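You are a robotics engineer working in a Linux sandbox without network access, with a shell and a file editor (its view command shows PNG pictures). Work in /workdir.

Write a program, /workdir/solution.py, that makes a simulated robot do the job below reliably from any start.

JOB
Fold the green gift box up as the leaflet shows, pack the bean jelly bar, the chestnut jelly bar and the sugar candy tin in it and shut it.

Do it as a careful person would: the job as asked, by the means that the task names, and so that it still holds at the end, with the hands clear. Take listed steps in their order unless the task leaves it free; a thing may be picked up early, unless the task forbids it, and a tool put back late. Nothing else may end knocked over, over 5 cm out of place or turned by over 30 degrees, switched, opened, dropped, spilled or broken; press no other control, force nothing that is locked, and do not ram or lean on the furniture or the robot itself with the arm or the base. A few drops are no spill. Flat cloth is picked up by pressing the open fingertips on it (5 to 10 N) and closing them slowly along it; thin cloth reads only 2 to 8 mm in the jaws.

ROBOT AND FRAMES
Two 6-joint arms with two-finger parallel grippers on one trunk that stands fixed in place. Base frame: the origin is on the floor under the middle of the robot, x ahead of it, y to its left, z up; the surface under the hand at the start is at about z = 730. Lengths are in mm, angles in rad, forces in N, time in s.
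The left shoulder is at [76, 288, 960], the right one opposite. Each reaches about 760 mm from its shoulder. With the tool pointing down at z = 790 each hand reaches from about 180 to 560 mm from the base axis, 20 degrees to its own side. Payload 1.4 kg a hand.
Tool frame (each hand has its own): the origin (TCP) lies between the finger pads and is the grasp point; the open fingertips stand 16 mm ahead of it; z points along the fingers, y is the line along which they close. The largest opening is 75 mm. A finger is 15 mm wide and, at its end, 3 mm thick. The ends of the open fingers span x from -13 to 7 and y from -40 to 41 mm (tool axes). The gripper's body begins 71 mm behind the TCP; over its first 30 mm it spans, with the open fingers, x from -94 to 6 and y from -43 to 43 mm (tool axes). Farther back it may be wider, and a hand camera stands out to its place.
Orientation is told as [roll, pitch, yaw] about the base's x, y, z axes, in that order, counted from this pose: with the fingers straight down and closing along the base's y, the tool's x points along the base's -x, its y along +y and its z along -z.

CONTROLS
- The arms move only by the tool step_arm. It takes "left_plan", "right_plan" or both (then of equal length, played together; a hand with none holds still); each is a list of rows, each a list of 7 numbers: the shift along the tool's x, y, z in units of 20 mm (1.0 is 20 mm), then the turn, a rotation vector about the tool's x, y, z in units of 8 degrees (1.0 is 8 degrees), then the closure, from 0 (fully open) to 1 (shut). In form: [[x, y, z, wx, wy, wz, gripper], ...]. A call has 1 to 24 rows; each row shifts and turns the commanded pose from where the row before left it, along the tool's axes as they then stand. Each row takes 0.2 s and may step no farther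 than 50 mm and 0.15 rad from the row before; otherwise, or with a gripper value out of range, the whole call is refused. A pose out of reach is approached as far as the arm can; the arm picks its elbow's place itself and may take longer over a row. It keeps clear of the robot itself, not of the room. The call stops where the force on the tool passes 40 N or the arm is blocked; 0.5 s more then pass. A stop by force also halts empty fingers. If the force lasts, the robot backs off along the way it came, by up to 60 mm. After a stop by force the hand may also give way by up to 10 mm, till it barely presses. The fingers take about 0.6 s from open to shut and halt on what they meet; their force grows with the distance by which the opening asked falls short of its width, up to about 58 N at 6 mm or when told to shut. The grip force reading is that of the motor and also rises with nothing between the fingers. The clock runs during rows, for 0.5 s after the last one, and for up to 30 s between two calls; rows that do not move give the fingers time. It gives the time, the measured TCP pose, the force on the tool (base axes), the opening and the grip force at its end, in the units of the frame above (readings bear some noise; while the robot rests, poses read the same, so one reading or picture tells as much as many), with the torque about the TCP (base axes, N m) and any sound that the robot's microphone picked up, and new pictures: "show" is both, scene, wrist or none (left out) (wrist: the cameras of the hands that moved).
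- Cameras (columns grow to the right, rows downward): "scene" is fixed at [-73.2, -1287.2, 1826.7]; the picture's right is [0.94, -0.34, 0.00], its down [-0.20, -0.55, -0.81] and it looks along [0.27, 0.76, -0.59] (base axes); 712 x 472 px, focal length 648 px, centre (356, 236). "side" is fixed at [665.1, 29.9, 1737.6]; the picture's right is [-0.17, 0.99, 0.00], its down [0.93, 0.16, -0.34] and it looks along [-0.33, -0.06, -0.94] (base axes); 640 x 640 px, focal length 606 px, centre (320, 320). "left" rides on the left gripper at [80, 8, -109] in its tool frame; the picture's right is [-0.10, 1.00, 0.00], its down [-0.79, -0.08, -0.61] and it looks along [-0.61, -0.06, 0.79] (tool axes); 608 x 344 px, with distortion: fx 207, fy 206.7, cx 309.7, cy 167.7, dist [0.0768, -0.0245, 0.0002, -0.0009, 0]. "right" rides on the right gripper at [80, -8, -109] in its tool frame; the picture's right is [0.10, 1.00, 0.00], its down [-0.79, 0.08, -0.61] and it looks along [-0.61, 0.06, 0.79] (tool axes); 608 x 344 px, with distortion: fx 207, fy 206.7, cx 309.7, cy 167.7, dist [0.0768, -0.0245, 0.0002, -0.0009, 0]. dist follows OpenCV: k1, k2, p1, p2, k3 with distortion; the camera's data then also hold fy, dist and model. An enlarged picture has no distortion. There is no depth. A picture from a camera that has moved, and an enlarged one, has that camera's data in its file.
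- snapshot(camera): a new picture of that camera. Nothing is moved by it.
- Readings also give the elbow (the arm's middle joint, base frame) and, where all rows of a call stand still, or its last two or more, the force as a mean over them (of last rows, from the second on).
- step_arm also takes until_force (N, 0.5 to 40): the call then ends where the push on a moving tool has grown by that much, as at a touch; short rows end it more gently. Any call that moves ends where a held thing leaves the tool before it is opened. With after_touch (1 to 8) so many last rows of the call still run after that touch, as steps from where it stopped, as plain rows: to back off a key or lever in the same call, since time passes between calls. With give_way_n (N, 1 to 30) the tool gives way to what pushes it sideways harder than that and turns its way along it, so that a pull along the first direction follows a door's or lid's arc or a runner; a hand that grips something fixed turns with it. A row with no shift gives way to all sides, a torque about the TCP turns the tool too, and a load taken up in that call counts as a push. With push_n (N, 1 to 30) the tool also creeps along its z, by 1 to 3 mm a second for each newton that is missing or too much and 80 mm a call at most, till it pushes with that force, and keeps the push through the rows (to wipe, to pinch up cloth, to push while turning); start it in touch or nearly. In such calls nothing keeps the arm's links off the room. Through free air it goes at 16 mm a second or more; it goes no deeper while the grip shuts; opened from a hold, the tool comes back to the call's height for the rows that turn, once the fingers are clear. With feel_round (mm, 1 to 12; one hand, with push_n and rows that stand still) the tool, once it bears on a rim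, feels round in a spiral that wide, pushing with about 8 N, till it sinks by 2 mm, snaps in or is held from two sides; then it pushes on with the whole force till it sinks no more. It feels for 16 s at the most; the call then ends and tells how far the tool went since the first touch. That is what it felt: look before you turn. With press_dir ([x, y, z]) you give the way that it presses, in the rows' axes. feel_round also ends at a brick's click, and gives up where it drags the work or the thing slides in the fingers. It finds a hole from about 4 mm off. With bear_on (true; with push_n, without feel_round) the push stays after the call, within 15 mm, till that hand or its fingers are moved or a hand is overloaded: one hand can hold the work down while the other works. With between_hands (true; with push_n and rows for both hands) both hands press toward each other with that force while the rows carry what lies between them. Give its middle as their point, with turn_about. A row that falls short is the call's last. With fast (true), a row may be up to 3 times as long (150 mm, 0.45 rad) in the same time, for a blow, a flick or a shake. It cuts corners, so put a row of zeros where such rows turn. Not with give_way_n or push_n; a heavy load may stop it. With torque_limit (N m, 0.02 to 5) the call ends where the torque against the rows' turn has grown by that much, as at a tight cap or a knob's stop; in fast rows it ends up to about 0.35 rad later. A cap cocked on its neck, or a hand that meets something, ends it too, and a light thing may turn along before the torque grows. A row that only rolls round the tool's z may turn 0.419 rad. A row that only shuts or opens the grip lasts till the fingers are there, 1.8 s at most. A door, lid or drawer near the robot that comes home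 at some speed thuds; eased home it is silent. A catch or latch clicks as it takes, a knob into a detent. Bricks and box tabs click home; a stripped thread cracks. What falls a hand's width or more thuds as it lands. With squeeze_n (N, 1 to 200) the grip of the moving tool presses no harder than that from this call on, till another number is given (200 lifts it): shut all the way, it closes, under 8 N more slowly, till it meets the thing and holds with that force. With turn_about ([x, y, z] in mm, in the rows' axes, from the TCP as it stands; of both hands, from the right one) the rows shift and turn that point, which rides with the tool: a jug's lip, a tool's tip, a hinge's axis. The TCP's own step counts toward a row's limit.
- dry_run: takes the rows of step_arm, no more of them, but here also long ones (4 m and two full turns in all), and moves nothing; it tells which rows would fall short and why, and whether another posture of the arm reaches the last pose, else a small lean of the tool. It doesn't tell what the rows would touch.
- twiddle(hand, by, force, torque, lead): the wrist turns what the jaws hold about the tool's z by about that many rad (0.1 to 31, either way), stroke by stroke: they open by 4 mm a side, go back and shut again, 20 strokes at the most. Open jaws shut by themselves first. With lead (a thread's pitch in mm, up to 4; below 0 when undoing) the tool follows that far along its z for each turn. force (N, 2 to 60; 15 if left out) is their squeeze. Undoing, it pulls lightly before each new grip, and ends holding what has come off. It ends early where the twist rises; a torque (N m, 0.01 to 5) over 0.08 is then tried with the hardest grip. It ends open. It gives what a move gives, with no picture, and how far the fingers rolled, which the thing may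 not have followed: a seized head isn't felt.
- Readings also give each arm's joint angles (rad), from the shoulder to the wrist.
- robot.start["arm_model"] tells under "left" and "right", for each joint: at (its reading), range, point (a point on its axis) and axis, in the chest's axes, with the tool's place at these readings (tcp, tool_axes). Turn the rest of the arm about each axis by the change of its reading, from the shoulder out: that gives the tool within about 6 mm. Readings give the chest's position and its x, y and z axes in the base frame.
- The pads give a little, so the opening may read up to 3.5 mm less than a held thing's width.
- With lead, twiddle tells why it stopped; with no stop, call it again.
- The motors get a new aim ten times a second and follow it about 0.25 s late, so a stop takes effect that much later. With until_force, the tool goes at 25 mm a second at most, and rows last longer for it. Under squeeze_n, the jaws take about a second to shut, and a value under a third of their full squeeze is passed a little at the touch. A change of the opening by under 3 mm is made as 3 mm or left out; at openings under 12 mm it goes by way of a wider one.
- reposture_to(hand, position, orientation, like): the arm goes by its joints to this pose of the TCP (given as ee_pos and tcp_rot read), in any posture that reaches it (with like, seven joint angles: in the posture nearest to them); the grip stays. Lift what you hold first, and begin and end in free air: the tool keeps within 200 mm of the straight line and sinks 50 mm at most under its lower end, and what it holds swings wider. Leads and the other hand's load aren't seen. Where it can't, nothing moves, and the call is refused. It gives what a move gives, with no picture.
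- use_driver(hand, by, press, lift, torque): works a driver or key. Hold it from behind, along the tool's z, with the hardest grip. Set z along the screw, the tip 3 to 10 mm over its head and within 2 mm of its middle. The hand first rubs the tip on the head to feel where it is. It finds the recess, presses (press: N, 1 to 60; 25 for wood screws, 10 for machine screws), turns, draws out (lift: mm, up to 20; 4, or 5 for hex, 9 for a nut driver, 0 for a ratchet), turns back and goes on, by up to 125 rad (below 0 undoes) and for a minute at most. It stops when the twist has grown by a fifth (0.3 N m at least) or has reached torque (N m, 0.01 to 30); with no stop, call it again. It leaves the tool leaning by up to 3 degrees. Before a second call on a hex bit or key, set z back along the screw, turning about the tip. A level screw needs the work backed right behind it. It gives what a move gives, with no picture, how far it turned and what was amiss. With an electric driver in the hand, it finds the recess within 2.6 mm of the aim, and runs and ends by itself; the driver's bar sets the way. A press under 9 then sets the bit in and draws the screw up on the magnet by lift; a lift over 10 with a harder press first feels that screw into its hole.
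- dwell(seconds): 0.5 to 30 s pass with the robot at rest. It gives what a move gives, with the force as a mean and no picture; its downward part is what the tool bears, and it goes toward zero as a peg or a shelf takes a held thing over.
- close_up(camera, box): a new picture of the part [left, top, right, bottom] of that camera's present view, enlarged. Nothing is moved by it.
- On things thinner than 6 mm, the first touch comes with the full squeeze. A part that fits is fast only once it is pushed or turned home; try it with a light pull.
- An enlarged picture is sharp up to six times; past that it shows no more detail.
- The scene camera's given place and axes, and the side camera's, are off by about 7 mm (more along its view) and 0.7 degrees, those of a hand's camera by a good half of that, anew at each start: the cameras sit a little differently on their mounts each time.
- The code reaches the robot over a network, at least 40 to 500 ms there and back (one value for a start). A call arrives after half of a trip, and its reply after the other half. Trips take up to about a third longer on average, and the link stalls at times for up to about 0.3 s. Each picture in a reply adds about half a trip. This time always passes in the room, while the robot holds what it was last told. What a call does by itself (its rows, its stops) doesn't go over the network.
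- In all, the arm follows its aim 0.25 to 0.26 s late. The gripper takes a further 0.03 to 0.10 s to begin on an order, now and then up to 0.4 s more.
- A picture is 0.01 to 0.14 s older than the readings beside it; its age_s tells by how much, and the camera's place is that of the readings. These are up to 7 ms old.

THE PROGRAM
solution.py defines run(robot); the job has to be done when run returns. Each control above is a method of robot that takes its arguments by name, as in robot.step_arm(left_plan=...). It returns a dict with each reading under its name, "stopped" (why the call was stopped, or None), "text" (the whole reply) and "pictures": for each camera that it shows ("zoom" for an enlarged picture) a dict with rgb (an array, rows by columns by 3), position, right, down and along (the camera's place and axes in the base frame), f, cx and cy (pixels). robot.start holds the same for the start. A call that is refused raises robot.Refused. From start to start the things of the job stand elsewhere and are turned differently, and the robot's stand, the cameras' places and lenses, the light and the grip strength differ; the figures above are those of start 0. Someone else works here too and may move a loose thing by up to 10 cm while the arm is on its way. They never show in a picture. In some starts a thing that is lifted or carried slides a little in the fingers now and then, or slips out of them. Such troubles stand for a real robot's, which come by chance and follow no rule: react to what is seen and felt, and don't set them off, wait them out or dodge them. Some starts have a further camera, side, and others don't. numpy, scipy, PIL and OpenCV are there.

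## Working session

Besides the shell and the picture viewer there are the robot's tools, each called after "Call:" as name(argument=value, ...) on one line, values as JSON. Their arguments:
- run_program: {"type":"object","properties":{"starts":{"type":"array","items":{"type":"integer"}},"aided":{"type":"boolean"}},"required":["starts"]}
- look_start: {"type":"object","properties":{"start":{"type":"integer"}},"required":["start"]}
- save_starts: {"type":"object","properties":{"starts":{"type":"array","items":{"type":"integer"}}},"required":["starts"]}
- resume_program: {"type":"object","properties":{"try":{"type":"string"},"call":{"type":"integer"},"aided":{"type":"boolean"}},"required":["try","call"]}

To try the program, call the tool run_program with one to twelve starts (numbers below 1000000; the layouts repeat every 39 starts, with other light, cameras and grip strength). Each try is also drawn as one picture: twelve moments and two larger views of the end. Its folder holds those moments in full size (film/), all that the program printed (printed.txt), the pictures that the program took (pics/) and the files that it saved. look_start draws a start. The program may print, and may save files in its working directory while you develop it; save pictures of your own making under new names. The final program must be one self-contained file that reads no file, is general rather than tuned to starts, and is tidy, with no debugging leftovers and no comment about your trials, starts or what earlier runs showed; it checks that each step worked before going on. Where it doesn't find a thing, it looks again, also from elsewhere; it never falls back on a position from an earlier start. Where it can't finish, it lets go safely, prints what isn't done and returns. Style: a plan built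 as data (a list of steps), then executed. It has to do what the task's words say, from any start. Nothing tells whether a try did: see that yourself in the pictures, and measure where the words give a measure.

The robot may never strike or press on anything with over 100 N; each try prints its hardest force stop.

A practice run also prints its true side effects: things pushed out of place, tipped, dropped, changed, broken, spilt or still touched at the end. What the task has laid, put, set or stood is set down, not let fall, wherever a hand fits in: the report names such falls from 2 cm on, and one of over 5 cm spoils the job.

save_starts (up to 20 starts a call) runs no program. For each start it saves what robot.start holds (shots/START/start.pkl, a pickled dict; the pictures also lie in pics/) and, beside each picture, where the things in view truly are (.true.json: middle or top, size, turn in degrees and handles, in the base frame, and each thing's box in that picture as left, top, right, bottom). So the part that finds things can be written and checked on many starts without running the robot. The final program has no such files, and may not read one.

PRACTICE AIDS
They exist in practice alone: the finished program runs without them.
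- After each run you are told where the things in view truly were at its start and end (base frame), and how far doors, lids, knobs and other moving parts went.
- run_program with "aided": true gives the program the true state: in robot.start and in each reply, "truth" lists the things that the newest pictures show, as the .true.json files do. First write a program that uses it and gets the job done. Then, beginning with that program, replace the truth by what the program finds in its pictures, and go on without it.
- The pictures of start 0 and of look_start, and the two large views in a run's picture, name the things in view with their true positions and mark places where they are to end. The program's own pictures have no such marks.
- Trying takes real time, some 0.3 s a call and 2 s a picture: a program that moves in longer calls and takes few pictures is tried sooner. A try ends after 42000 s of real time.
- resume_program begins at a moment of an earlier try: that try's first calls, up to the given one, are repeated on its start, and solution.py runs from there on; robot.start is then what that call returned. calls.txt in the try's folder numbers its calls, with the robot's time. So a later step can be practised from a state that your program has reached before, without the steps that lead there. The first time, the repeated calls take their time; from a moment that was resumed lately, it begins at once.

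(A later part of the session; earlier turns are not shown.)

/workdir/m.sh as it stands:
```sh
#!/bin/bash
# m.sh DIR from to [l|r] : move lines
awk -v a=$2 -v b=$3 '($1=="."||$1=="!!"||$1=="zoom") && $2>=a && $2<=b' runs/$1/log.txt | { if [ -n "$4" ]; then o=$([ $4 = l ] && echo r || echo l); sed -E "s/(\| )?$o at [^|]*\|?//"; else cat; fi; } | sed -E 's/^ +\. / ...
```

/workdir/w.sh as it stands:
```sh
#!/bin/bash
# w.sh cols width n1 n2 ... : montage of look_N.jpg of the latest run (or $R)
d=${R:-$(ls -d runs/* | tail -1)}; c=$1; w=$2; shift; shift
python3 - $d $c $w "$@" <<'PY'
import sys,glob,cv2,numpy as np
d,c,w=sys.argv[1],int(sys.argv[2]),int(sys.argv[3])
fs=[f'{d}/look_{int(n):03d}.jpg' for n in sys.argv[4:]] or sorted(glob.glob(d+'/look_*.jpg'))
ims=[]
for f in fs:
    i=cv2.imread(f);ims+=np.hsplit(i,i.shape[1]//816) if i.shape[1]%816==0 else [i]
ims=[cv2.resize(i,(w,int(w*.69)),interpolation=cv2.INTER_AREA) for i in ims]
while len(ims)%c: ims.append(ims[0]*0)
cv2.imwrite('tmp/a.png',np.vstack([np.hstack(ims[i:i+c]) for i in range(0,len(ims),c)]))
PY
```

Call:
run_program(starts=[13,18,16,0,3,9], aided=true)

```text
start 13: the program ran to its end; ended at 1086 s after 418 calls; force stops 1, the hardest at 43 N; side effects: none; picture: runs/071_start13/film.png
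truly, at the start (base frame, mm): green gift box middle [377.0, 131.0, 731.0], turned -117.0 degrees; bean jelly bar middle [386.0, 407.0, 739.0], turned 37.0 degrees; green gift box inside top [378.0, 131.0, 733.0], turned -117.0 degrees; chestnut jelly bar middle [319.0, 316.0, 739.0], turned 21.0 degrees; sugar candy tin middle [450.0, -87.0, 739.0], turned -8.0 degrees; green gift box right side middle [330.0, 40.0, 731.0], turned to 0.0 degrees (shut 90.0, open 0.0); green gift box right front ear middle [258.0, 77.0, 731.0], turned to -0.0 degrees (shut 90.0, open 0.0); green gift box left front ear middle [350.0, 259.0, 731.0], turned to -0.0 degrees (shut 90.0, open 0.0); green gift box right back ear middle [401.0, 5.0, 731.0], turned to 0.0 degrees (shut 90.0, open 0.0); green gift box inner wall middle [263.0, 189.0, 731.0], turned to 0.0 degrees (shut 90.0, open 0.0); green gift box front wall middle [305.0, 167.0, 731.0], turned to -0.0 degrees (shut 90.0, open 0.0); green gift box wall top middle [284.0, 178.0, 731.0], turned to -0.0 degrees (shut 90.0, open 0.0); green gift box left side middle [423.0, 223.0, 731.0], turned to 0.0 degrees (shut 90.0, open 0.0); green gift box back wall middle [448.0, 95.0, 731.0], turned to -0.0 degrees (shut 90.0, open 0.0); green gift box right lid wing middle [475.0, -21.0, 731.0], turned to 0.0 degrees (shut 90.0, open 0.0); green gift box left back ear middle [493.0, 187.0, 731.0], turned to 0.0 degrees (shut 90.0, open 0.0)
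truly, at the end (base frame, mm): green gift box middle [388.0, 125.0, 731.0], turned 164.0 degrees; bean jelly bar middle [406.0, 91.0, 742.0], turned -16.0 degrees; green gift box inside top [387.0, 123.0, 733.0], turned 164.0 degrees; chestnut jelly bar middle [428.0, 151.0, 742.0], turned -16.0 degrees; sugar candy tin middle [408.0, 124.0, 768.0], turned -159.0 degrees; green gift box wall top middle [403.0, 179.0, 773.0], turned to 85.4 degrees (shut 90.0, open 0.0); green gift box right front ear middle [349.0, 194.0, 752.0], turned to 89.5 degrees (shut 90.0, open 0.0); green gift box front wall middle [404.0, 182.0, 752.0], turned to 89.3 degrees (shut 90.0, open 0.0); green gift box inner wall middle [402.0, 175.0, 753.0], turned to 94.7 degrees (shut 90.0, open 0.0); green gift box right side middle [309.0, 147.0, 752.0], turned to 89.2 degrees (shut 90.0, open 0.0); green gift box left front ear middle [457.0, 163.0, 753.0], turned to 89.5 degrees (shut 90.0, open 0.0); green gift box lid flap middle [339.0, -49.0, 831.0], turned to 66.6 degrees (shut 90.0, open 0.0); green gift box right back ear middle [317.0, 88.0, 752.0], turned to 92.0 degrees (shut 90.0, open 0.0); green gift box left side middle [467.0, 102.0, 752.0], turned to 88.7 degrees (shut 90.0, open 0.0); green gift box back wall middle [367.0, 51.0, 743.0], turned to 34.0 degrees (shut 90.0, open 0.0); green gift box left back ear middle [429.0, 56.0, 752.0], turned to 91.0 degrees (shut 90.0, open 0.0)
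truly, parts that move: green gift box right side turns from 90 (shut) to 0 (open) degrees: 0 at the start, -0.1 to 143.6 on the way, 89.2 at the end; green gift box right front ear turns from 90 (shut) to 0 (open) degrees: -0 at the start, -21.7 to 149.1 on the way, 89.5 at the end; green gift box left front ear turns from 90 (shut) to 0 (open) degrees: -0 at the start, -10.4 to 148.9 on the way, 89.5 at the end; green gift box right back ear turns from 90 (shut) to 0 (open) degrees: 0 at the start, -21.7 to 156.8 on the way, 92 at the end; green gift box inner wall turns from 90 (shut) to 0 (open) degrees: 0 at the start, 0 to 107.7 on the way, 94.7 at the end; green gift box front wall turns from 90 (shut) to 0 (open) degrees: -0 at the start, -0 to 89.8 on the way, 89.3 at the end; green gift box wall top turns from 90 (shut) to 0 (open) degrees: -0 at the start, -0 to 97.1 on the way, 85.4 at the end; green gift box left side turns from 90 (shut) to 0 (open) degrees: 0 at the start, 0 to 139.3 on the way, 88.7 at the end
FAILED pack the chestnut jelly bar

start 18: the program ran to its end; ended at 1897 s after 711 calls; force stops 0; side effects: sweets box on the floor; picture: runs/071_start18/film.png
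truly, at the start (base frame, mm): green gift box middle [522.0, 157.0, 731.0], turned -135.0 degrees; bean jelly bar middle [632.0, 342.0, 739.0], turned -128.0 degrees; green gift box inside top [523.0, 155.0, 733.0], turned -135.0 degrees; chestnut jelly bar middle [510.0, 436.0, 739.0], turned 132.0 degrees; sugar candy tin middle [409.0, 4.0, 739.0], turned -54.0 degrees; green gift box inner wall middle [432.0, 247.0, 731.0], turned to 0.0 degrees (shut 90.0, open 0.0); green gift box wall top middle [449.0, 230.0, 731.0], turned to -0.0 degrees (shut 90.0, open 0.0); green gift box front wall middle [466.0, 213.0, 731.0], turned to -0.0 degrees (shut 90.0, open 0.0); green gift box left front ear middle [537.0, 286.0, 731.0], turned to -0.0 degrees (shut 90.0, open 0.0); green gift box right front ear middle [392.0, 143.0, 731.0], turned to -0.0 degrees (shut 90.0, open 0.0); green gift box right side middle [450.0, 85.0, 731.0], turned to 0.0 degrees (shut 90.0, open 0.0); green gift box left side middle [595.0, 229.0, 731.0], turned to 0.0 degrees (shut 90.0, open 0.0); green gift box right back ear middle [506.0, 29.0, 731.0], turned to 0.0 degrees (shut 90.0, open 0.0); green gift box right lid wing middle [567.0, -19.0, 731.0], turned to 0.0 degrees (shut 90.0, open 0.0); green gift box back wall middle [578.0, 100.0, 731.0], turned to -0.0 degrees (shut 90.0, open 0.0); green gift box left back ear middle [650.0, 172.0, 731.0], turned to 0.0 degrees (shut 90.0, open 0.0)
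truly, at the end (base frame, mm): green gift box middle [312.0, -108.0, 1.0], turned 159.0 degrees; bean jelly bar middle [437.0, 75.0, 739.0], turned 167.0 degrees; green gift box inside top [311.0, -109.0, 3.0], turned 159.0 degrees; chestnut jelly bar middle [449.0, 113.0, 739.0], turned 168.0 degrees; sugar candy tin middle [376.0, 109.0, 739.0], turned -48.0 degrees
truly, parts that move: green gift box inner wall turns from 90 (shut) to 0 (open) degrees: 0 at the start, 0 to 109.2 on the way, 95.7 at the end; green gift box wall top turns from 90 (shut) to 0 (open) degrees: -0 at the start, -0 to 93 on the way, 83.3 at the end; green gift box front wall turns from 90 (shut) to 0 (open) degrees: -0 at the start, -0 to 90 on the way, 89.3 at the end; green gift box left front ear turns from 90 (shut) to 0 (open) degrees: -0 at the start, -11 to 151.4 on the way, 89.5 at the end; green gift box right front ear turns from 90 (shut) to 0 (open) degrees: -0 at the start, -24.4 to 146.5 on the way, 89.5 at the end; green gift box right side turns from 90 (shut) to 0 (open) degrees: 0 at the start, -2.4 to 144.6 on the way, 90 at the end; green gift box left side turns from 90 (shut) to 0 (open) degrees: 0 at the start, 0 to 139.5 on the way, 91.1 at the end; green gift box right back ear turns from 90 (shut) to 0 (open) degrees: 0 at the start, -24.4 to 157.1 on the way, 92 at the end
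FAILED shut the box

start 16: the program ran to its end; ended at 1473 s after 592 calls; force stops 0; side effects: none; picture: runs/071_start16/film.png
truly, at the start (base frame, mm): green gift box middle [322.0, 27.0, 731.0], turned -109.0 degrees; bean jelly bar middle [241.0, 302.0, 739.0], turned 149.0 degrees; green gift box inside top [324.0, 26.0, 733.0], turned -109.0 degrees; chestnut jelly bar middle [401.0, 359.0, 739.0], turned -171.0 degrees; sugar candy tin middle [350.0, -218.0, 739.0], turned 16.0 degrees; green gift box right side middle [290.0, -70.0, 731.0], turned to 0.0 degrees (shut 90.0, open 0.0); green gift box right front ear middle [213.0, -44.0, 731.0], turned to -0.0 degrees (shut 90.0, open 0.0); green gift box front wall middle [247.0, 52.0, 731.0], turned to -0.0 degrees (shut 90.0, open 0.0); green gift box right back ear middle [365.0, -95.0, 731.0], turned to 0.0 degrees (shut 90.0, open 0.0); green gift box wall top middle [224.0, 60.0, 731.0], turned to -0.0 degrees (shut 90.0, open 0.0); green gift box left front ear middle [278.0, 149.0, 731.0], turned to -0.0 degrees (shut 90.0, open 0.0); green gift box inner wall middle [202.0, 67.0, 731.0], turned to 0.0 degrees (shut 90.0, open 0.0); green gift box back wall middle [398.0, 1.0, 731.0], turned to -0.0 degrees (shut 90.0, open 0.0); green gift box left side middle [355.0, 123.0, 731.0], turned to 0.0 degrees (shut 90.0, open 0.0); green gift box right lid wing middle [441.0, -111.0, 731.0], turned to 0.0 degrees (shut 90.0, open 0.0); green gift box lid middle [469.0, -23.0, 731.0], turned to -0.0 degrees (shut 90.0, open 0.0)
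truly, at the end (base frame, mm): green gift box middle [369.0, 85.0, 731.0], turned -170.0 degrees; bean jelly bar middle [393.0, 57.0, 742.0], turned 4.0 degrees; green gift box inside top [370.0, 83.0, 733.0], turned -170.0 degrees; chestnut jelly bar middle [398.0, 96.0, 742.0], turned -175.0 degrees; sugar candy tin middle [356.0, 65.0, 760.0], turned 134.0 degrees; green gift box wall top middle [359.0, 140.0, 773.0], turned to 90.2 degrees (shut 90.0, open 0.0); green gift box front wall middle [358.0, 144.0, 752.0], turned to 89.3 degrees (shut 90.0, open 0.0); green gift box inner wall middle [360.0, 136.0, 752.0], turned to 88.8 degrees (shut 90.0, open 0.0); green gift box left front ear middle [413.0, 150.0, 751.0], turned to 89.5 degrees (shut 90.0, open 0.0); gift box leaflet middle [571.0, 367.0, 863.0], turned -95.0 degrees; green gift box left side middle [449.0, 100.0, 752.0], turned to 91.9 degrees (shut 90.0, open 0.0); green gift box right side middle [289.0, 70.0, 752.0], turned to 90.7 degrees (shut 90.0, open 0.0); green gift box lid flap middle [403.0, -96.0, 821.0], turned to 73.5 degrees (shut 90.0, open 0.0); green gift box left back ear middle [436.0, 40.0, 751.0], turned to 87.2 degrees (shut 90.0, open 0.0); green gift box right back ear middle [322.0, 21.0, 752.0], turned to 92.6 degrees (shut 90.0, open 0.0); green gift box left lid wing middle [469.0, -35.0, 793.0], turned to 91.0 degrees (shut 90.0, open 0.0)
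truly, parts that move: green gift box right side turns from 90 (shut) to 0 (open) degrees: 0 at the start, -0.1 to 145.1 on the way, 90.7 at the end; green gift box right front ear turns from 90 (shut) to 0 (open) degrees: -0 at the start, -25.8 to 146.6 on the way, 89.5 at the end; green gift box front wall turns from 90 (shut) to 0 (open) degrees: -0 at the start, -1.7 to 90.7 on the way, 89.3 at the end; green gift box right back ear turns from 90 (shut) to 0 (open) degrees: 0 at the start, -25.8 to 157.6 on the way, 92.6 at the end; green gift box wall top turns from 90 (shut) to 0 (open) degrees: -0 at the start, -0 to 97.7 on the way, 90.2 at the end; green gift box left front ear turns from 90 (shut) to 0 (open) degrees: -0 at the start, -7.6 to 149.9 on the way, 89.5 at the end; green gift box inner wall turns from 90 (shut) to 0 (open) degrees: 0 at the start, 0 to 108.2 on the way, 88.8 at the end; green gift box back wall turns from 90 (shut) to 0 (open) degrees: -0 at the start, -1.7 to 79.7 on the way, 30.2 at the end
FAILED find the sugar candy tin

start 0: the program ran to its end; ended at 1696 s after 656 calls; force stops 0; side effects: none; picture: runs/071_start0/film.png
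truly, at the start (base frame, mm): green gift box middle [442.0, -143.0, 731.0], turned -87.0 degrees; bean jelly bar middle [308.0, 119.0, 739.0], turned 151.0 degrees; green gift box inside top [444.0, -143.0, 733.0], turned -87.0 degrees; chestnut jelly bar middle [394.0, 86.0, 739.0], turned -92.0 degrees; sugar candy tin middle [454.0, -329.0, 739.0], turned -21.0 degrees; green gift box left front ear middle [356.0, -45.0, 731.0], turned to -0.0 degrees (shut 90.0, open 0.0); green gift box inner wall middle [315.0, -150.0, 731.0], turned to 0.0 degrees (shut 90.0, open 0.0); green gift box wall top middle [339.0, -148.0, 731.0], turned to -0.0 degrees (shut 90.0, open 0.0); green gift box left side middle [437.0, -41.0, 731.0], turned to 0.0 degrees (shut 90.0, open 0.0); green gift box front wall middle [363.0, -147.0, 731.0], turned to -0.0 degrees (shut 90.0, open 0.0); green gift box right front ear middle [367.0, -249.0, 731.0], turned to -0.0 degrees (shut 90.0, open 0.0); green gift box left back ear middle [516.0, -37.0, 731.0], turned to 0.0 degrees (shut 90.0, open 0.0); green gift box right side middle [448.0, -245.0, 731.0], turned to 0.0 degrees (shut 90.0, open 0.0); green gift box back wall middle [522.0, -139.0, 731.0], turned to -0.0 degrees (shut 90.0, open 0.0); green gift box left lid wing middle [594.0, -43.0, 731.0], turned to 0.0 degrees (shut 90.0, open 0.0); green gift box right back ear middle [527.0, -241.0, 731.0], turned to 0.0 degrees (shut 90.0, open 0.0)
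truly, at the end (base frame, mm): green gift box middle [403.0, 100.0, 731.0], turned 164.0 degrees; bean jelly bar middle [417.0, 73.0, 742.0], turned 164.0 degrees; green gift box inside top [402.0, 99.0, 733.0], turned 164.0 degrees; chestnut jelly bar middle [437.0, 109.0, 742.0], turned -15.0 degrees; sugar candy tin middle [365.0, 106.0, 751.0], turned -26.0 degrees; green gift box right front ear middle [364.0, 169.0, 752.0], turned to 89.5 degrees (shut 90.0, open 0.0); green gift box wall top middle [418.0, 154.0, 772.0], turned to 92.0 degrees (shut 90.0, open 0.0); green gift box front wall middle [419.0, 157.0, 752.0], turned to 89.3 degrees (shut 90.0, open 0.0); green gift box right side middle [324.0, 122.0, 752.0], turned to 89.6 degrees (shut 90.0, open 0.0); green gift box inner wall middle [417.0, 150.0, 752.0], turned to 87.0 degrees (shut 90.0, open 0.0); green gift box left front ear middle [472.0, 139.0, 752.0], turned to 89.5 degrees (shut 90.0, open 0.0); green gift box right back ear middle [332.0, 63.0, 752.0], turned to 91.7 degrees (shut 90.0, open 0.0); green gift box right lid wing middle [296.0, 0.0, 804.0], turned to 94.8 degrees (shut 90.0, open 0.0); green gift box lid flap middle [357.0, -64.0, 841.0], turned to 67.4 degrees (shut 90.0, open 0.0); green gift box left side middle [482.0, 78.0, 752.0], turned to 89.3 degrees (shut 90.0, open 0.0); green gift box left lid wing middle [442.0, -41.0, 804.0], turned to 96.3 degrees (shut 90.0, open 0.0)
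truly, parts that move: green gift box left front ear turns from 90 (shut) to 0 (open) degrees: -0 at the start, -20.9 to 150.1 on the way, 89.5 at the end; green gift box inner wall turns from 90 (shut) to 0 (open) degrees: 0 at the start, 0 to 100.3 on the way, 87 at the end; green gift box wall top turns from 90 (shut) to 0 (open) degrees: -0 at the start, -0.1 to 97.1 on the way, 92 at the end; green gift box left side turns from 90 (shut) to 0 (open) degrees: 0 at the start, 0 to 143.3 on the way, 89.3 at the end; green gift box front wall turns from 90 (shut) to 0 (open) degrees: -0 at the start, -0 to 90 on the way, 89.3 at the end; green gift box right front ear turns from 90 (shut) to 0 (open) degrees: -0 at the start, -34.2 to 149.1 on the way, 89.5 at the end; green gift box left back ear turns from 90 (shut) to 0 (open) degrees: 0 at the start, -20.8 to 147.7 on the way, 86.9 at the end; green gift box right side turns from 90 (shut) to 0 (open) degrees: 0 at the start, 0 to 147.8 on the way, 89.6 at the end
FAILED find the sugar candy tin

start 3: the program ran to its end; ended at 1363 s after 557 calls; force stops 0; side effects: none; picture: runs/071_start3/film.png
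truly, at the start (base frame, mm): green gift box middle [473.0, 74.0, 731.0], turned -113.0 degrees; bean jelly bar middle [447.0, 256.0, 739.0], turned -31.0 degrees; green gift box inside top [474.0, 73.0, 733.0], turned -113.0 degrees; chestnut jelly bar middle [573.0, 283.0, 739.0], turned 90.0 degrees; sugar candy tin middle [448.0, -105.0, 739.0], turned 163.0 degrees; green gift box right front ear middle [358.0, 12.0, 731.0], turned to -0.0 degrees (shut 90.0, open 0.0); green gift box right side middle [433.0, -20.0, 731.0], turned to 0.0 degrees (shut 90.0, open 0.0); green gift box inner wall middle [356.0, 124.0, 731.0], turned to 0.0 degrees (shut 90.0, open 0.0); green gift box wall top middle [377.0, 115.0, 731.0], turned to -0.0 degrees (shut 90.0, open 0.0); green gift box front wall middle [399.0, 105.0, 731.0], turned to -0.0 degrees (shut 90.0, open 0.0); green gift box left front ear middle [438.0, 200.0, 731.0], turned to -0.0 degrees (shut 90.0, open 0.0); green gift box left side middle [513.0, 168.0, 731.0], turned to 0.0 degrees (shut 90.0, open 0.0); green gift box right back ear middle [505.0, -51.0, 731.0], turned to 0.0 degrees (shut 90.0, open 0.0); green gift box back wall middle [546.0, 42.0, 731.0], turned to -0.0 degrees (shut 90.0, open 0.0); green gift box left back ear middle [585.0, 136.0, 731.0], turned to 0.0 degrees (shut 90.0, open 0.0); green gift box right lid wing middle [581.0, -72.0, 731.0], turned to 0.0 degrees (shut 90.0, open 0.0)
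truly, at the end (base frame, mm): green gift box middle [413.0, 103.0, 731.0], turned 167.0 degrees; bean jelly bar middle [433.0, 73.0, 742.0], turned -14.0 degrees; green gift box inside top [413.0, 101.0, 733.0], turned 167.0 degrees; chestnut jelly bar middle [444.0, 114.0, 742.0], turned -16.0 degrees; sugar candy tin middle [375.0, 105.0, 742.0], turned 104.0 degrees; green gift box right front ear middle [371.0, 170.0, 752.0], turned to 89.5 degrees (shut 90.0, open 0.0); green gift box wall top middle [426.0, 157.0, 773.0], turned to 85.6 degrees (shut 90.0, open 0.0); green gift box front wall middle [427.0, 160.0, 752.0], turned to 89.3 degrees (shut 90.0, open 0.0); green gift box inner wall middle [425.0, 154.0, 753.0], turned to 93.4 degrees (shut 90.0, open 0.0); green gift box right side middle [334.0, 121.0, 752.0], turned to 89.6 degrees (shut 90.0, open 0.0); green gift box left front ear middle [480.0, 144.0, 752.0], turned to 89.5 degrees (shut 90.0, open 0.0); green gift box right back ear middle [344.0, 63.0, 752.0], turned to 92.3 degrees (shut 90.0, open 0.0); green gift box right lid wing middle [312.0, -2.0, 805.0], turned to 97.0 degrees (shut 90.0, open 0.0); green gift box lid flap middle [375.0, -61.0, 842.0], turned to 70.0 degrees (shut 90.0, open 0.0); green gift box left side middle [493.0, 84.0, 752.0], turned to 89.2 degrees (shut 90.0, open 0.0); green gift box back wall middle [396.0, 30.0, 745.0], turned to 39.3 degrees (shut 90.0, open 0.0)
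truly, parts that move: green gift box right front ear turns from 90 (shut) to 0 (open) degrees: -0 at the start, -23.7 to 148.4 on the way, 89.5 at the end; green gift box right side turns from 90 (shut) to 0 (open) degrees: 0 at the start, -2 to 144.4 on the way, 89.6 at the end; green gift box inner wall turns from 90 (shut) to 0 (open) degrees: 0 at the start, 0 to 100.9 on the way, 93.4 at the end; green gift box wall top turns from 90 (shut) to 0 (open) degrees: -0 at the start, -0 to 96.9 on the way, 85.6 at the end; green gift box front wall turns from 90 (shut) to 0 (open) degrees: -0 at the start, -0 to 89.7 on the way, 89.3 at the end; green gift box left front ear turns from 90 (shut) to 0 (open) degrees: -0 at the start, -19.9 to 148.4 on the way, 89.5 at the end; green gift box left side turns from 90 (shut) to 0 (open) degrees: 0 at the start, 0 to 142.9 on the way, 89.2 at the end; green gift box right back ear turns from 90 (shut) to 0 (open) degrees: 0 at the start, -23.6 to 156.9 on the way, 92.3 at the end
FAILED find the sugar candy tin

start 9: the program ran to its end; ended at 2451 s after 948 calls; force stops 3, the hardest at 46 N; side effects: none; picture: runs/071_start9/film.png
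truly, at the start (base frame, mm): green gift box middle [271.0, 27.0, 731.0], turned -86.0 degrees; bean jelly bar middle [211.0, 274.0, 739.0], turned -25.0 degrees; green gift box inside top [273.0, 27.0, 733.0], turned -86.0 degrees; chestnut jelly bar middle [322.0, 267.0, 739.0], turned -43.0 degrees; sugar candy tin middle [329.0, -149.0, 739.0], turned -34.0 degrees; green gift box right side middle [278.0, -75.0, 731.0], turned to 0.0 degrees (shut 90.0, open 0.0); green gift box right back ear middle [356.0, -69.0, 731.0], turned to 0.0 degrees (shut 90.0, open 0.0); green gift box right front ear middle [196.0, -80.0, 731.0], turned to -0.0 degrees (shut 90.0, open 0.0); green gift box back wall middle [350.0, 32.0, 731.0], turned to -0.0 degrees (shut 90.0, open 0.0); green gift box front wall middle [191.0, 22.0, 731.0], turned to -0.0 degrees (shut 90.0, open 0.0); green gift box wall top middle [167.0, 20.0, 731.0], turned to -0.0 degrees (shut 90.0, open 0.0); green gift box inner wall middle [144.0, 19.0, 731.0], turned to -0.0 degrees (shut 90.0, open 0.0); green gift box right lid wing middle [433.0, -54.0, 731.0], turned to 0.0 degrees (shut 90.0, open 0.0); green gift box lid middle [425.0, 37.0, 731.0], turned to -0.0 degrees (shut 90.0, open 0.0); green gift box left side middle [264.0, 129.0, 731.0], turned to 0.0 degrees (shut 90.0, open 0.0); green gift box left back ear middle [343.0, 134.0, 731.0], turned to 0.0 degrees (shut 90.0, open 0.0)
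truly, at the end (base frame, mm): green gift box middle [450.0, 104.0, 732.0], turned 166.0 degrees; bean jelly bar middle [211.0, 274.0, 739.0], turned -25.0 degrees; green gift box inside top [450.0, 103.0, 733.0], turned 166.0 degrees; chestnut jelly bar middle [322.0, 295.0, 739.0], turned 0.0 degrees; sugar candy tin middle [305.0, -248.0, 739.0], turned -21.0 degrees; green gift box right front ear middle [404.0, 174.0, 758.0], turned to 89.6 degrees (shut 90.0, open 0.0); green gift box wall top middle [474.0, 197.0, 742.0], turned to 143.7 degrees (shut 90.0, open 0.0); green gift box right side middle [366.0, 125.0, 751.0], turned to 74.9 degrees (shut 90.0, open 0.0); green gift box inner wall middle [468.0, 175.0, 739.0], turned to 36.3 degrees (shut 90.0, open 0.0); green gift box front wall middle [470.0, 181.0, 736.0], turned to 13.5 degrees (shut 90.0, open 0.0); green gift box left front ear middle [526.0, 144.0, 759.0], turned to 87.2 degrees (shut 90.0, open 0.0); green gift box right back ear middle [372.0, 60.0, 757.0], turned to 73.3 degrees (shut 90.0, open 0.0); green gift box left side middle [536.0, 83.0, 751.0], turned to 71.1 degrees (shut 90.0, open 0.0); gift box leaflet middle [655.0, 361.0, 863.0], turned -87.0 degrees; green gift box back wall middle [431.0, 27.0, 732.0], turned to -0.0 degrees (shut 90.0, open 0.0); green gift box left back ear middle [501.0, 33.0, 758.0], turned to 85.9 degrees (shut 90.0, open 0.0)
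truly, parts that move: green gift box right side turns from 90 (shut) to 0 (open) degrees: 0 at the start, -0.2 to 142.9 on the way, 74.9 at the end; green gift box right back ear turns from 90 (shut) to 0 (open) degrees: 0 at the start, -19.8 to 153.7 on the way, 73.3 at the end; green gift box right front ear turns from 90 (shut) to 0 (open) degrees: -0 at the start, -19.8 to 146.1 on the way, 89.6 at the end; green gift box back wall turns from 90 (shut) to 0 (open) degrees: -0 at the start, -2 to 10.2 on the way, -0 at the end; green gift box front wall turns from 90 (shut) to 0 (open) degrees: -0 at the start, -0.4 to 91 on the way, 13.5 at the end; green gift box wall top turns from 90 (shut) to 0 (open) degrees: -0 at the start, -0 to 151.5 on the way, 143.7 at the end; green gift box inner wall turns from 90 (shut) to 0 (open) degrees: -0 at the start, -0 to 60.2 on the way, 36.3 at the end; green gift box right lid wing turns from 90 (shut) to 0 (open) degrees: 0 at the start, -0.1 to 51.2 on the way, 19.4 at the end
FAILED loosen the right lid wing
```

```bash
cd /workdir; ./s.py 071_start3 | cut -c1-260 | grep -v '^find sugar candy tin @[0-9]*$'; ./s.py 071_start18 200 460 | cut -c1-260; ./s.py 071_start9 200 480| cut -c1-260
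```

```text
071_start3 
find box @0 table 302 -306 leaflet ([692, 392], -8) box [479 70] -24 stations [[388.1, 76 ], [418, 92], [418, 92]] [[460, 258], [581, 280], [455, -114]]
aside @26 sweet 29 bean [456 253] 148 bench [158.3 94.6] ([9.3, -3.3], -1, 0, 739) sweet 36 bean [444 357] 0 bench [249 148.4] ([9.6, -1.7], 0, 0, 739)
aside @36 sweet 39 sugar [453 -109] 74 bench [-173.6 -48.6] ([5.4, -3.8], -89, 0, 739) sweet 46 sugar [516 -212] 106 bench [-243 -147.3] ([3.7, -7.2], -44, 0, 739)
lay @46 |54 623/14 [415 57] -61
lay @54 |62 571/14 [396 72] -72
lay @62 |70 574/10 [391 74] -74
loosen left side @70 |79 576/26 [391 75] -74 LS9
fold left side @79 |104 564/40 [392 77] -74 LS86 LFE-7 LBE-5(-8)
fold right side @104 |125 684/56 [392 76] -74 LBE-9 RS86 RFE-10 RBE-10
fold left front ear @125 |135 723/81 [392 75] -74 LS80 LFE88
fold right front ear @135 |145 725/101 [393 76] -74 RFE87
fold left back ear @145 |155 760/113 [392 75] -74 LBE92
fold right back ear @155 |165 759/114 [393 76] -74 RS81 RBE92
loosen front wall @165 |178 769/143 [392 75] -74 FW10 RS87
fold left side @178 |202 757/152 [393 76] -74 LS87
roll front wall in @202 |215 88/31 [391 80] -75 FW121(90) WT89(80) IW89(101) !! 218 heard: click, click |228 597/134 [392 73] -74 FW89 WT60(86) IW60(93)
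lay @228 |238 595/148 [416 90] -104 WT90(86) IW90(93)
loosen left lid wing @238 |247 582/160 [421 90] -105 LW12
fold left lid wing @247 |263 582/183 [422 88] -105 LW95
fold right lid wing @263 |281 593/171 [421 88] -104 RW51
fold right lid wing @281 |297 638/208 [421 89] -104 LID4(0) RW97
loosen back wall @297 |310 608/205 [421 88] -104 BW6
fold lid flap @310 |323 618/233 [421 90] -104 FLAP71(74)
fold back wall @323 !! 332 stopped in row 9 (right hand): the held thing left the tool |339 588/175 [419 100] -103 BW35(39) FLAP67(70)
pack bean jelly bar @339 sweet 342 bean [444 357] 0 bench [-36.1 256.5] ([9.7, -1.5], 0, 0, 739) sweet 349 bean [445 70] 166 bench [32 -22.4] ([11.2, -4.6], -1, 0, 742)
pack chestnut jelly bar @349 sweet 352 chest [580 279] 89 bench [115.1 211.6] ([7.4, -4.3], -1, 0, 739) sweet 359 chest [450 108] 165 bench [27.9 15.3] ([8, -5], -2, 0, 742)
pack sugar candy tin @359 sweet 362 sugar [515 -213] 2 bench [165.6 -281.8] ([3 , -7.8], 32, 0, 739) HALT 370 the sugar candy tin is not where it was
find sugar candy tin @509 FAILED find the sugar candy tin END @555 t1362 zoom 557 [413, 103, 731], 257, 0) IW93 WT86 FW89 LFE90 RFE90 LS89 RS90 RBE92 BW39 RW97 FLAP70
071_start18 
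lay @231 |241 605/53 [413 75] -75
roll front wall in @241 |254 123/41 [414 79] -76 FW119(90) WT92(78) IW92(103) LS87 !! 258 heard: click, click |267 578/59 [415 76] -75 FW90 WT50(83) IW50(96)
lay @267 |277 578/110 [421 92] -103 WT90(83) IW90(96)
loosen left lid wing @277 |286 601/110 [425 92] -104 LW13
fold left lid wing @286 |303 604/123 [426 91] -104 LW97
fold right lid wing @303 |321 599/118 [425 92] -104 RW53
fold right lid wing @321 |337 653/152 [425 92] -104 RW98
loosen back wall @337 |350 636/136 [427 93] -103 BW7 LID5(0)
fold lid flap @350 |361 651/133 [426 115] -101
fold lid flap @361 |375 612/192 [424 120] -99 FLAP77
lay @375 |385 589/156 [420 94] -103
fold back wall @385 !! 394 stopped in row 9 (right hand): the held thing left the tool |401 578/148 [418 104] -102 BW35(39) FLAP71(74)
pack bean jelly bar @401 sweet 404 bean [667 388] 52 bench [181.8 330.7] ([-0.1, 4.2], 0, 0, 739) sweet 406 bean [667 385] 51 bench [182.8 327.7] ([0.2, 1.2], -1, 0, 739) sweet 414 bean [459 66] -8 bench [48.2 -28.4] ([2.4, 2.2], 0, 0, 739)
pack bean jelly bar @414 sweet 416 bean [459 66] -8 bench [47.5 -28.7] ([1.6, 2.1], 0, 0, 739) HALT 418 the bean jelly bar is not in the jaws
pack bean jelly bar @420 sweet 422 bean [459 70] 171 bench [46.6 -24.8] ([0.6, 1.1], 0, 0, 739) HALT 424 the bean jelly bar is not in the jaws
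pack bean jelly bar @426 sweet 428 bean [461 76] 170 bench [47.4 -18.7] ([1.7, 1.8], 0, 0, 739) sweet 430 bean [460 76] 170 bench [46.5 -18.5] ([0.8, 2.2], 0, 0, 739) !! 434 heard: thud sweet 437 bean [441 79] 168 bench [27.1 -20 ] ([2.6, 2.9], 0, 0, 739)
pack chestnut jelly bar @437 sweet 439 chest [511 439] 132 bench [18.5 347.1] ([0.9, 3.3], 0, 0, 739) sweet 447 chest [449 113] 170 bench [28.3 15.2] ([0.3, 0.1], 2, 0, 739)
pack sugar candy tin @447 sweet 449 sugar [389 321] 116 bench [-74.7 205.4] ([1.5, 3 ], -25, 0, 739) HALT 456 the sugar candy tin is not where it was
find sugar candy tin @458
071_start9 
fold left back ear @205 |215 715/87 [381 8] -77 LS74 LBE103
fold right back ear @215 |225 773/108 [381 8] -77 RBE90 RW4
loosen front wall @225 |238 769/111 [381 5] -78 FW8 RS86
fold left side @238 |247 762/103 [381 7] -77 LS84
roll front wall in @247 !! 253 stopped in row 20 (left hand): the force on the tool passed its limit at 40 N (the readings are from after the stop) HALT 253 stopped in row 20 (left hand): the force on the tool passed its limit at 40 N (the readings are from af
lay @260 |270 723/124 [383 10] -76
roll front wall in @270 |283 29/62 [361 38] 18 d[-38 25]94 t0 FW90(16) WT90(45) IW90(25) LS90(83) RS90(85) RFE90(86) RW-28(1) |290 55/47 [364 31] 13 d[-35 18]89 t0 FLAP-27 LS83(80) RBE90(73) RW4 !! 292 stopped in row 12 (right hand): the arm was blocked (hand 
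fold left side @298 |307 633/174 [377 7] -75
seat tabs @307 |313 53/45 [377 12] -76 FW91(17) LS79(82) RFE90(86) !! 315 stopped in row 12 (right hand): the arm was blocked (hand on something outside) HALT 315 stopped in row 12 (right hand): the arm was blocked (hand on something outside) |321 600/159 [372
seat tabs @321 |327 57/40 [372 10] -76 FW90(17) RFE90(86) |334 48/49 [374 5] -76 FW126(17) !! 336 stopped in row 12 (right hand): the arm was blocked (hand on something outside) HALT 336 stopped in row 12 (right hand): the arm was blocked (hand on something ou
lay @342 |352 571/160 [379 8] -76
seat tabs @352 |358 63/41 [380 9] -76 FW126(17) LS78 |365 44/60 [379 11] -77 FW90(16) LS90(80) RFE90(86) |372 30/50 [357 35] 18 d[-39 25]94 t0 RS90(86) RBE37(73) !! 374 stopped in row 12 (right hand): the arm was blocked (hand on something outside) HALT 374 st
seat tabs @380 |386 46/59 [373 8] -76 FW90(17) LS90(79) RFE90(86) |393 45/56 [373 8] -76 |400 55/37 [374 6] -76 |407 51/43 [353 23] 14 d[-36 17]89 t0 FLAP-11 LS82(79) RS90(86) |416 744/217 [373 1] -75 FW14 WT37(45) IW36(25) RFE84
roll front wall in @416 !! 424 right hand row 3 (row 3: the arm would meet the other arm; short by 14 mm and 0 rad) |430 14/37 [359 -119] 70 d[-63 -125]151 t0 FW90(9) WT90(128) IW90(44) LS90(77) LFE90(101) LW-6 RS90(77) RFE90(101) |437 4/30 [507 173] -124 d[84
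lay @466 |475 765/166 [397 10] -76 FW11 WT114(143) IW73(37) LID3(0) LS78 RS77 RW12
lay @475 |485 741/118 [398 13] -76 RFE86 RW7(1)
```

```bash
cd /workdir && R=runs/071_start18 ./w.sh 4 400 401 406 414 416 422 430 437; ./m.sh 071_start18 406 414; ./s.py 071_start18 180 231 | cut -c1-400; ./s.py 071_start13 150 | cut -c1-420;  ./s.py 071_start16 200 420 | cut -c1-300
```

```text
407 l at [-325 180 13] aim [-325 181 14] f[0 0 0] F[1 -2 0] g54
408 l at [-325 182 13] aim [-325 181 14] f[0 0 0] F[1 -2 1] g31
410 l at [22 20 51] aim [23 24 55] f[0 0 0] F[0 2 -2] g31
411 l at [32 44 45] aim [23 24 8] f[0 0 -1] F[-3 -8 17] g31
412 l at [33 49 45] aim [23 24 8] f[0 0 0] F[-2 -4 12] g37
413 l at [23 24 73] aim [23 24 75] f[0 0 0] F[-1 0 -1] g73
071_start18 
roll front wall in @181 !! 187 stopped in row 23 (left hand): the held thing left the tool |196 63/38 [913 603] 27 d[455 521]101 t0 FW102(90) WT91(72) IW91(109) LS90 RFE90 |203 76/29 [903 615] -30 d[441 532]44 t0 FW90 LS101(88) !! 204 right hand row 8 (row 8: the arm would meet the other arm; short by 8 mm and 0.017 rad) !! 205 right hand row 5 (row 5: the arm would meet the other arm; short by 3 
lay @231 |241 605/53 [413 75] -75
071_start13 
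loosen front wall @154 |167 765/94 [390 72] -75 FW10 RS86
fold left side @167 |176 761/95 [390 73] -74 LS84
roll front wall in @176 |189 85/19 [389 76] -75 FW125(90) WT92(73) IW92(107) !! 193 heard: click, click |202 613/70 [390 71] -74 FW89 WT50(85) IW50(94)
lay @202 |212 611/111 [419 91] -103 WT90(85) IW90(94) LS90 RS90
loosen left lid wing @212 |221 610/135 [420 91] -104 LW15
loosen right lid wing @221 |234 598/141 [419 92] -103 RW15
fold left lid wing @234 |250 603/148 [420 91] -103 LW93
fold right lid wing @250 |268 667/155 [420 91] -103 RW100
loosen back wall @268 |281 653/139 [420 92] -103 BW6 LID5(0)
fold lid flap @281 |293 648/139 [419 93] -102 BW7(10) FLAP67
fold back wall @293 !! 302 stopped in row 9 (right hand): the held thing left the tool |309 573/157 [419 102] -102 BW36
pack bean jelly bar @309 sweet 312 bean [381 413] 38 bench [-101.1 296.2] ([-4.6, 5.9], 1, 0, 739) sweet 320 bean [444 74] 167 bench [30.1 -22.1] ([-0.4, 2.3], 0, 0, 742)
pack chestnut jelly bar @320 sweet 322 chest [314 319] 22 bench [-147.2 190.8] ([-4.6, 3.4], 1, 0, 739) sweet 329 chest [453 113] 168 bench [31.6 17.4] ([-1.8, 3.6], 1, 0, 742)
pack sugar candy tin @329 sweet 332 sugar [522 -201] 15 bench [164.5 -274.6] ([0.5, 2.4], 38, 0, 739) HALT 340 the sugar candy tin is not where it was
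find sugar candy tin @342
pack chestnut jelly bar @376 sweet 378 chest [414 131] 162 bench [-10.2 26.9] ([-2.7, 3.6], -1, 0, 742) HALT 380 the chestnut jelly bar is not in the jaws
pack chestnut jelly bar @382 sweet 384 chest [415 133] 163 bench [-10 29.6] ([-2.9, 3.3], 1, 0, 742) HALT 386 the chestnut jelly bar is not in the jaws
pack chestnut jelly bar @388 HALT 390 the chestnut jelly bar is not where it was
find chestnut jelly bar @392
pack chestnut jelly bar @394 sweet 396 chest [425 155] 164 bench [-5.1 52.4] ([-2.4, 1.5], 1, 0, 742) sweet 398 chest [424 156] 163 bench [-6.4 53.5] ([-3.4, 2.8], 0, 0, 742) sweet 400 chest [425 155] 164 bench [-5.1 52.8] ([-2.2, 1.9], 1, 0, 742) !! 401 stopped in row 6 (left hand): the force on the tool passed its limit at 43 N (the readings are from after the stop) HALT 401 stopped in row 6 (left hand): the force 
pack chestnut jelly bar @404 sweet 406 chest [425 159] 164 bench [-5.2 57 ] ([-2.5, 3.1], 0, 0, 742) sweet 408 chest [424 160] 164 bench [-6.3 57.3] ([-3.5, 3.6], 0, 0, 742) sweet 410 chest [426 158] 165 bench [-4.5 56.3] ([-2 , 2.2], 1, 0, 742) sweet 412 chest [424 158] 164 bench [-6.2 56 ] ([-3.7, 2.3], 0, 0, 742) HALT 414 the chestnut jelly bar is not in the jaws FAILED pack the chestnut jelly bar END @416 t1086 z
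071_start16 
lay @211 |221 545/113 [415 91] -103 WT90 IW90 RS91
loosen left lid wing @221 |230 534/132 [407 87] -100 LW10(16)
loosen right lid wing @230 |243 582/117 [407 87] -101 RW13
fold left lid wing @243 |260 577/127 [407 87] -101 LW92
fold right lid wing @260 |276 588/175 [406 88] -100 LID4(0) RW93
loosen back wall @276 |289 572/183 [408 89] -100 BW6
fold lid flap @289 |302 561/191 [404 96] -98 FLAP70(74) LBE88
lay @302 |312 558/178 [417 92] -103 BW7(10)
lay @312 |322 615/147 [383 78] -81
fold back wall @322 |335 638/164 [383 78] -81 BW36(39)
pack bean jelly bar @335 sweet 338 bean [227 304] 149 bench [-120.8 246.5] ([-14.4, 1.9], 0, 0, 739) HALT 340 the bean jelly bar is not in the jaws
pack bean jelly bar @342 sweet 344 bean [216 290] 147 bench [-133.8 234.2] ([-14.5, 2.8], 1, 0, 739) sweet 346 bean [215 289] 146 bench [-134 233.6] ([-14.6, 2.2], 0, 0, 739) HALT 348 the bean jelly bar is not in the jaws
pack bean jelly bar @350 sweet 352 bean [204 276] 143 bench [-147.4 221.8] ([-14 , 1.6], 0, 0, 739) sweet 354 bean [204 275] 143 bench [-147.1 221.2] ([-13.6, 1 ], 0, 0, 739) HALT 362 the bean jelly bar is not where it was
find bean jelly bar @365
pack bean jelly bar @367 sweet 369 bean [415 68] 10 bench [30.5 -15.1] ([-9.8, 1.9], 1, 0, 742) sweet 376 bean [423 60] 11 bench [36.6 -23.5] ([-7.5, 1.5], 1, 5, 744)
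pack bean jelly bar @376 sweet 378 bean [422 60] 11 bench [36.2 -23.8] ([-7.8, 1.1], 1, 5, 744) sweet 385 bean [411 60] 8 bench [25.4 -22.5] ([-7.7, 0.7], 0, 0, 742)
pack chestnut jelly bar @385 sweet 387 chest [387 362] 10 bench [46.2 280.1] ([-14.3, 3 ], 1, 0, 739) sweet 394 chest [412 97] 10 bench [31.7 13.9] ([-9.9, 0.7], 1, 0, 742)
pack sugar candy tin @394 sweet 397 sugar [544 -257] 1 bench [109.4 -355.1] ([-10.9, 2.4], -65, 0, 739) HALT 405 the sugar candy tin is not where it was
find sugar candy tin @407
```

View /workdir/tmp/a.png

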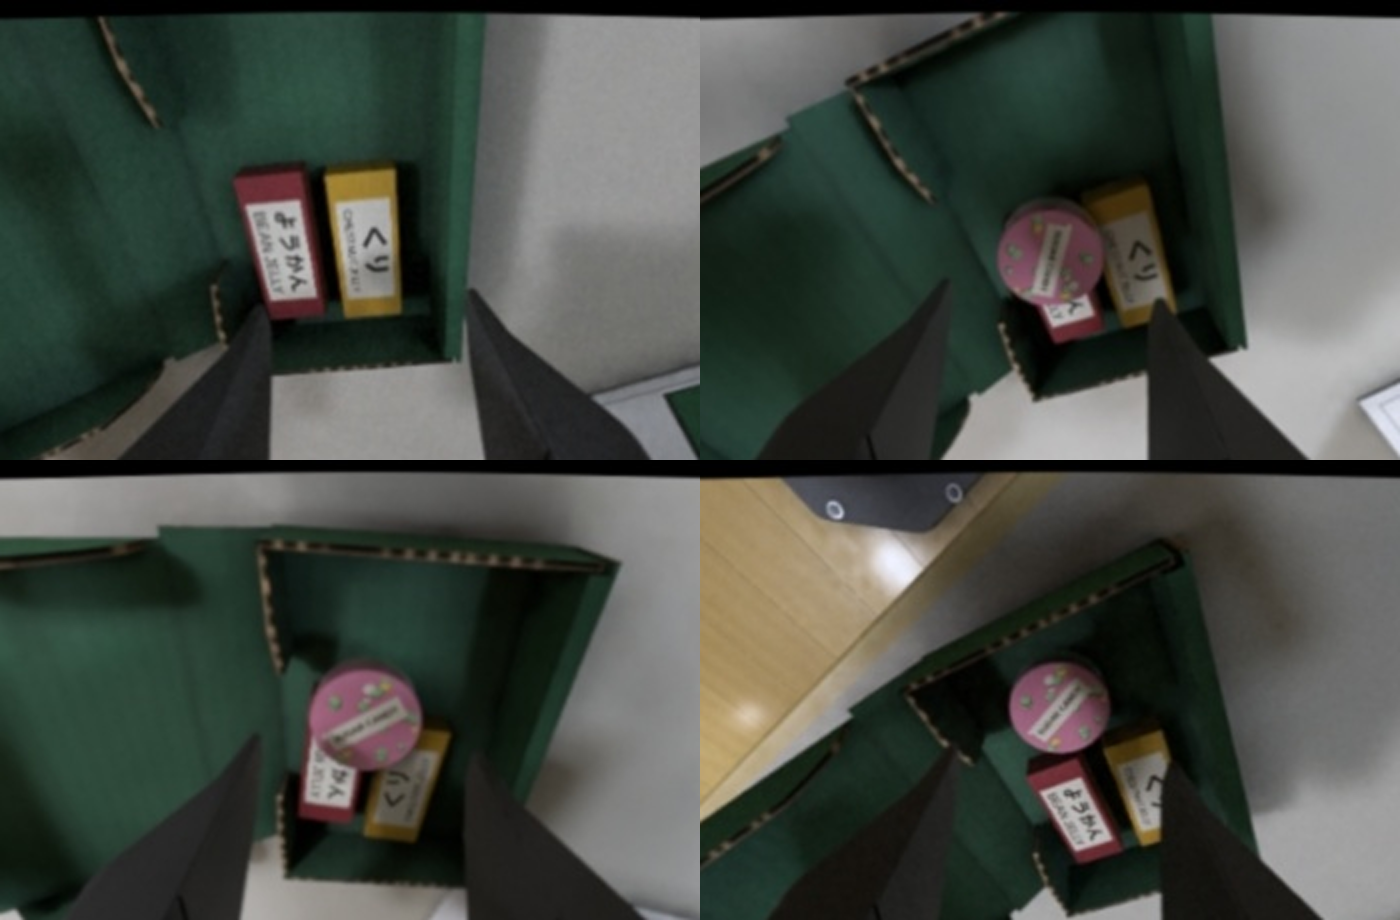

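```bash
cd /workdir && ./m.sh 071_start13 332 341; ./m.sh 071_start16 397 405;  ./m.sh 071_start3 362 370; ./s.py 071_start0 | cut -c1-250 | grep -v '^find sugar candy tin @[0-9]*$'; python3 - <<'EOF'
import cv2,numpy as np,glob
fs=['runs/071_start13/look_329.jpg','runs/071_start13/look_340.jpg','runs/071_start16/look_405.jpg','runs/071_start3/look_370.jpg']
ims=[cv2.resize(cv2.imread(f)[:230,130:480],None,fx=2,fy=2,interpolation=cv2.INTER_CUBIC) for f in fs]
cv2.imwrite('tmp/a.png',np.vstack([np.hstack(ims[:2]),np.hstack(ims[2:])]))
EOF
```

```text
333 r at [275 160 6] aim [274 161 5] f[0 0 0] F[0 -1 1] g72
334 r at [274 160 4] aim [274 161 5] f[0 0 0] F[0 0 0] g46
336 r at [3 -43 53] aim [2 -43 55] f[0 0 0] F[0 0 0] g46
337 r at [2 -44 23] aim [2 -43 8] f[0 0 -1] F[6 -3 7] g46
338 r at [0 -43 21] aim [2 -43 8] f[0 0 0] F[2 -1 2] g54
339 r at [0 -43 77] aim [2 -43 75] f[0 0 0] F[-1 2 0] g74
341 l at [-147 -113 188] aim [-147 -112 189] f[0 0 0] F[-1 1 0] g73 | r at [-3 -42 83] aim [0 -43 77] f[0 0 0] F[-1 2 1] g74
398 r at [352 106 6] aim [352 108 5] f[0 0 0] F[0 0 1] g71
399 r at [352 105 3] aim [352 108 5] f[0 0 0] F[1 -1 -1] g46
401 r at [8 -45 53] aim [4 -43 55] f[0 0 0] F[3 -4 -1] g46
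402 r at [6 -46 22] aim [4 -43 8] f[0 0 -1] F[1 -2 7] g46
403 r at [3 -45 22] aim [4 -43 8] f[0 0 0] F[3 -2 3] g54
404 r at [5 -46 73] aim [4 -43 75] f[0 0 0] F[0 0 -1] g74
363 r at [282 162 6] aim [283 163 5] f[0 0 0] F[0 -1 0] g72
364 r at [283 161 2] aim [283 163 5] f[0 0 0] F[-1 2 0] g46
366 r at [4 -42 52] aim [3 -43 55] f[0 0 0] F[0 0 -1] g46
367 r at [3 -43 7] aim [3 -43 7] f[0 0 -1] F[-1 1 3] g46
368 r at [2 -43 9] aim [3 -43 7] f[0 0 0] F[0 -1 -1] g54
369 r at [2 -43 76] aim [3 -43 75] f[0 0 0] F[0 0 0] g74
071_start0 
find box @0 table 266 -446 leaflet ([636, 200], 8) box [464 -141] 3 stations [[396, 76], [422, 92], [422, 92]] [[327, 122], [413, 87], [479, -328]]
aside @26 sweet 29 bean [329 119] 151 bench [267.8 119.7] ([20.6, -0.1], 0, 0, 739) sweet 36 bean [329 329] 1 bench [477.8 106.6] ([18.9, 5.3], 2, 0, 739)
aside @36 sweet 38 chest [415 88] 88 bench [231.7 35 ] ([21.3, 2 ], 0, 0, 739) sweet 45 chest [439 352] 0 bench [493.7 -5.1] ([17.4, 6 ], 0, 0, 739)
lay @45 |53 473/18 [410 -38] -20
lay @53 |62 560/10 [396 60] -69
lay @62 |70 554/10 [398 74] -73
loosen left side @70 |79 576/13 [399 75] -73 LS13(10)
loosen right side @79 |89 539/14 [399 76] -73 LS15 RS15
fold left side @89 |114 535/25 [401 78] -73 LS86 LFE-13(-8) LBE-9
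fold right side @114 |139 463/89 [402 78] -73 RS16(88) RFE-2(-17) RBE-1(-17)
fold right side @139 |164 535/34 [402 77] -72 RS89 RFE-18 RBE-16
fold left front ear @164 |174 576/73 [401 77] -72 LS80 LFE88
fold right front ear @174 |184 680/101 [403 77] -72 RS84 RFE85
fold left back ear @184 |194 583/136 [401 76] -73 LS71 LBE89
fold right back ear @194 |204 675/133 [403 76] -73 RBE92
loosen front wall @204 |217 632/132 [402 74] -73 FW12 RS89
fold left side @217 |241 656/180 [404 76] -73 LS87
roll front wall in @241 !! 253 heard: click, click |254 142/27 [406 76] -74 FW91 WT90(80) IW90(100) RFE90 !! 256 right hand row 8 (row 8: the arm would meet the robot's body; short by 6 mm and 0.017 rad) |268 538/77 [402 71] -72 WT50(92) IW50(87)
lay @268 |278 532/164 [420 92] -103 FW87(89) WT90 IW90(87)
loosen left lid wing @278 |287 556/187 [422 91] -103 LW13
loosen right lid wing @287 |300 559/184 [422 92] -103 RW6
fold left lid wing @300 |316 557/201 [423 90] -103 LW97
fold right lid wing @316 |334 550/205 [422 91] -103 RW55
fold right lid wing @334 |348 565/251 [422 91] -103 LID4(0) RW94
loosen back wall @348 |361 578/217 [422 91] -102 BW5 LS91
fold lid flap @361 |372 576/200 [421 115] -100 BW8(10)
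fold lid flap @372 |385 529/230 [422 117] -100 FW91 FLAP71(75)
fold left back ear @385 !! 387 left hand row 9 (row 9: the arm would meet the other arm; short by 14 mm and 0 rad) !! 387 right hand row 9 (row 9: the arm would meet the other arm; short by 8 mm and 0 rad) !! 394 left hand row 16 (row 16: joint 4 at 
fold left back ear @398 !! 399 left hand row 16 (row 16: the arm would meet the other arm; short by 10 mm and 0.017 rad) !! 399 right hand row 16 (row 16: the arm would meet the other arm; short by 7 mm and 0.017 rad) !! 406 right hand row 15 (row 15
fold back wall @410 !! 419 stopped in row 9 (right hand): the held thing left the tool |426 485/222 [424 103] -105 FW85(89) BW36 LW93(96)
pack bean jelly bar @426 sweet 429 bean [329 329] 0 bench [-149.4 194.5] ([19.2, 4.9], 1, 0, 739) sweet 436 bean [449 72] 165 bench [32.6 -23.3] ([23.1, 0.6], 0, 0, 742)
pack bean jelly bar @436 sweet 438 bean [449 71] 165 bench [32.4 -23.8] ([22.7, 0.2], 0, 0, 742) sweet 440 bean [450 72] 165 bench [33.8 -22.9] ([24.3, 0.7], 0, 0, 742) sweet 442 bean [451 72] 166 bench [34.1 -22 ] ([24.9, 1.5], 1, 0, 742) sweet 449 
pack chestnut jelly bar @449 sweet 451 chest [439 351] 0 bench [-48.7 244.3] ([17.2, 5.1], 0, 0, 739) sweet 458 chest [459 112] 166 bench [32.1 18.1] ([22.3, 2.8], 1, 0, 742)
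pack sugar candy tin @458 sweet 461 sugar [476 -329] 113 bench [161.3 -403.9] ([21.7, -0.3], -46, 0, 739) HALT 469 the sugar candy tin is not where it was
find sugar candy tin @608 FAILED find the sugar candy tin END @654 t1695 zoom 656 [403, 100, 731], 254, 0) IW87 WT92 FW89 RFE90 LFE90 RS90 LS89 RBE92 RW95 LW96 FLAP67
```

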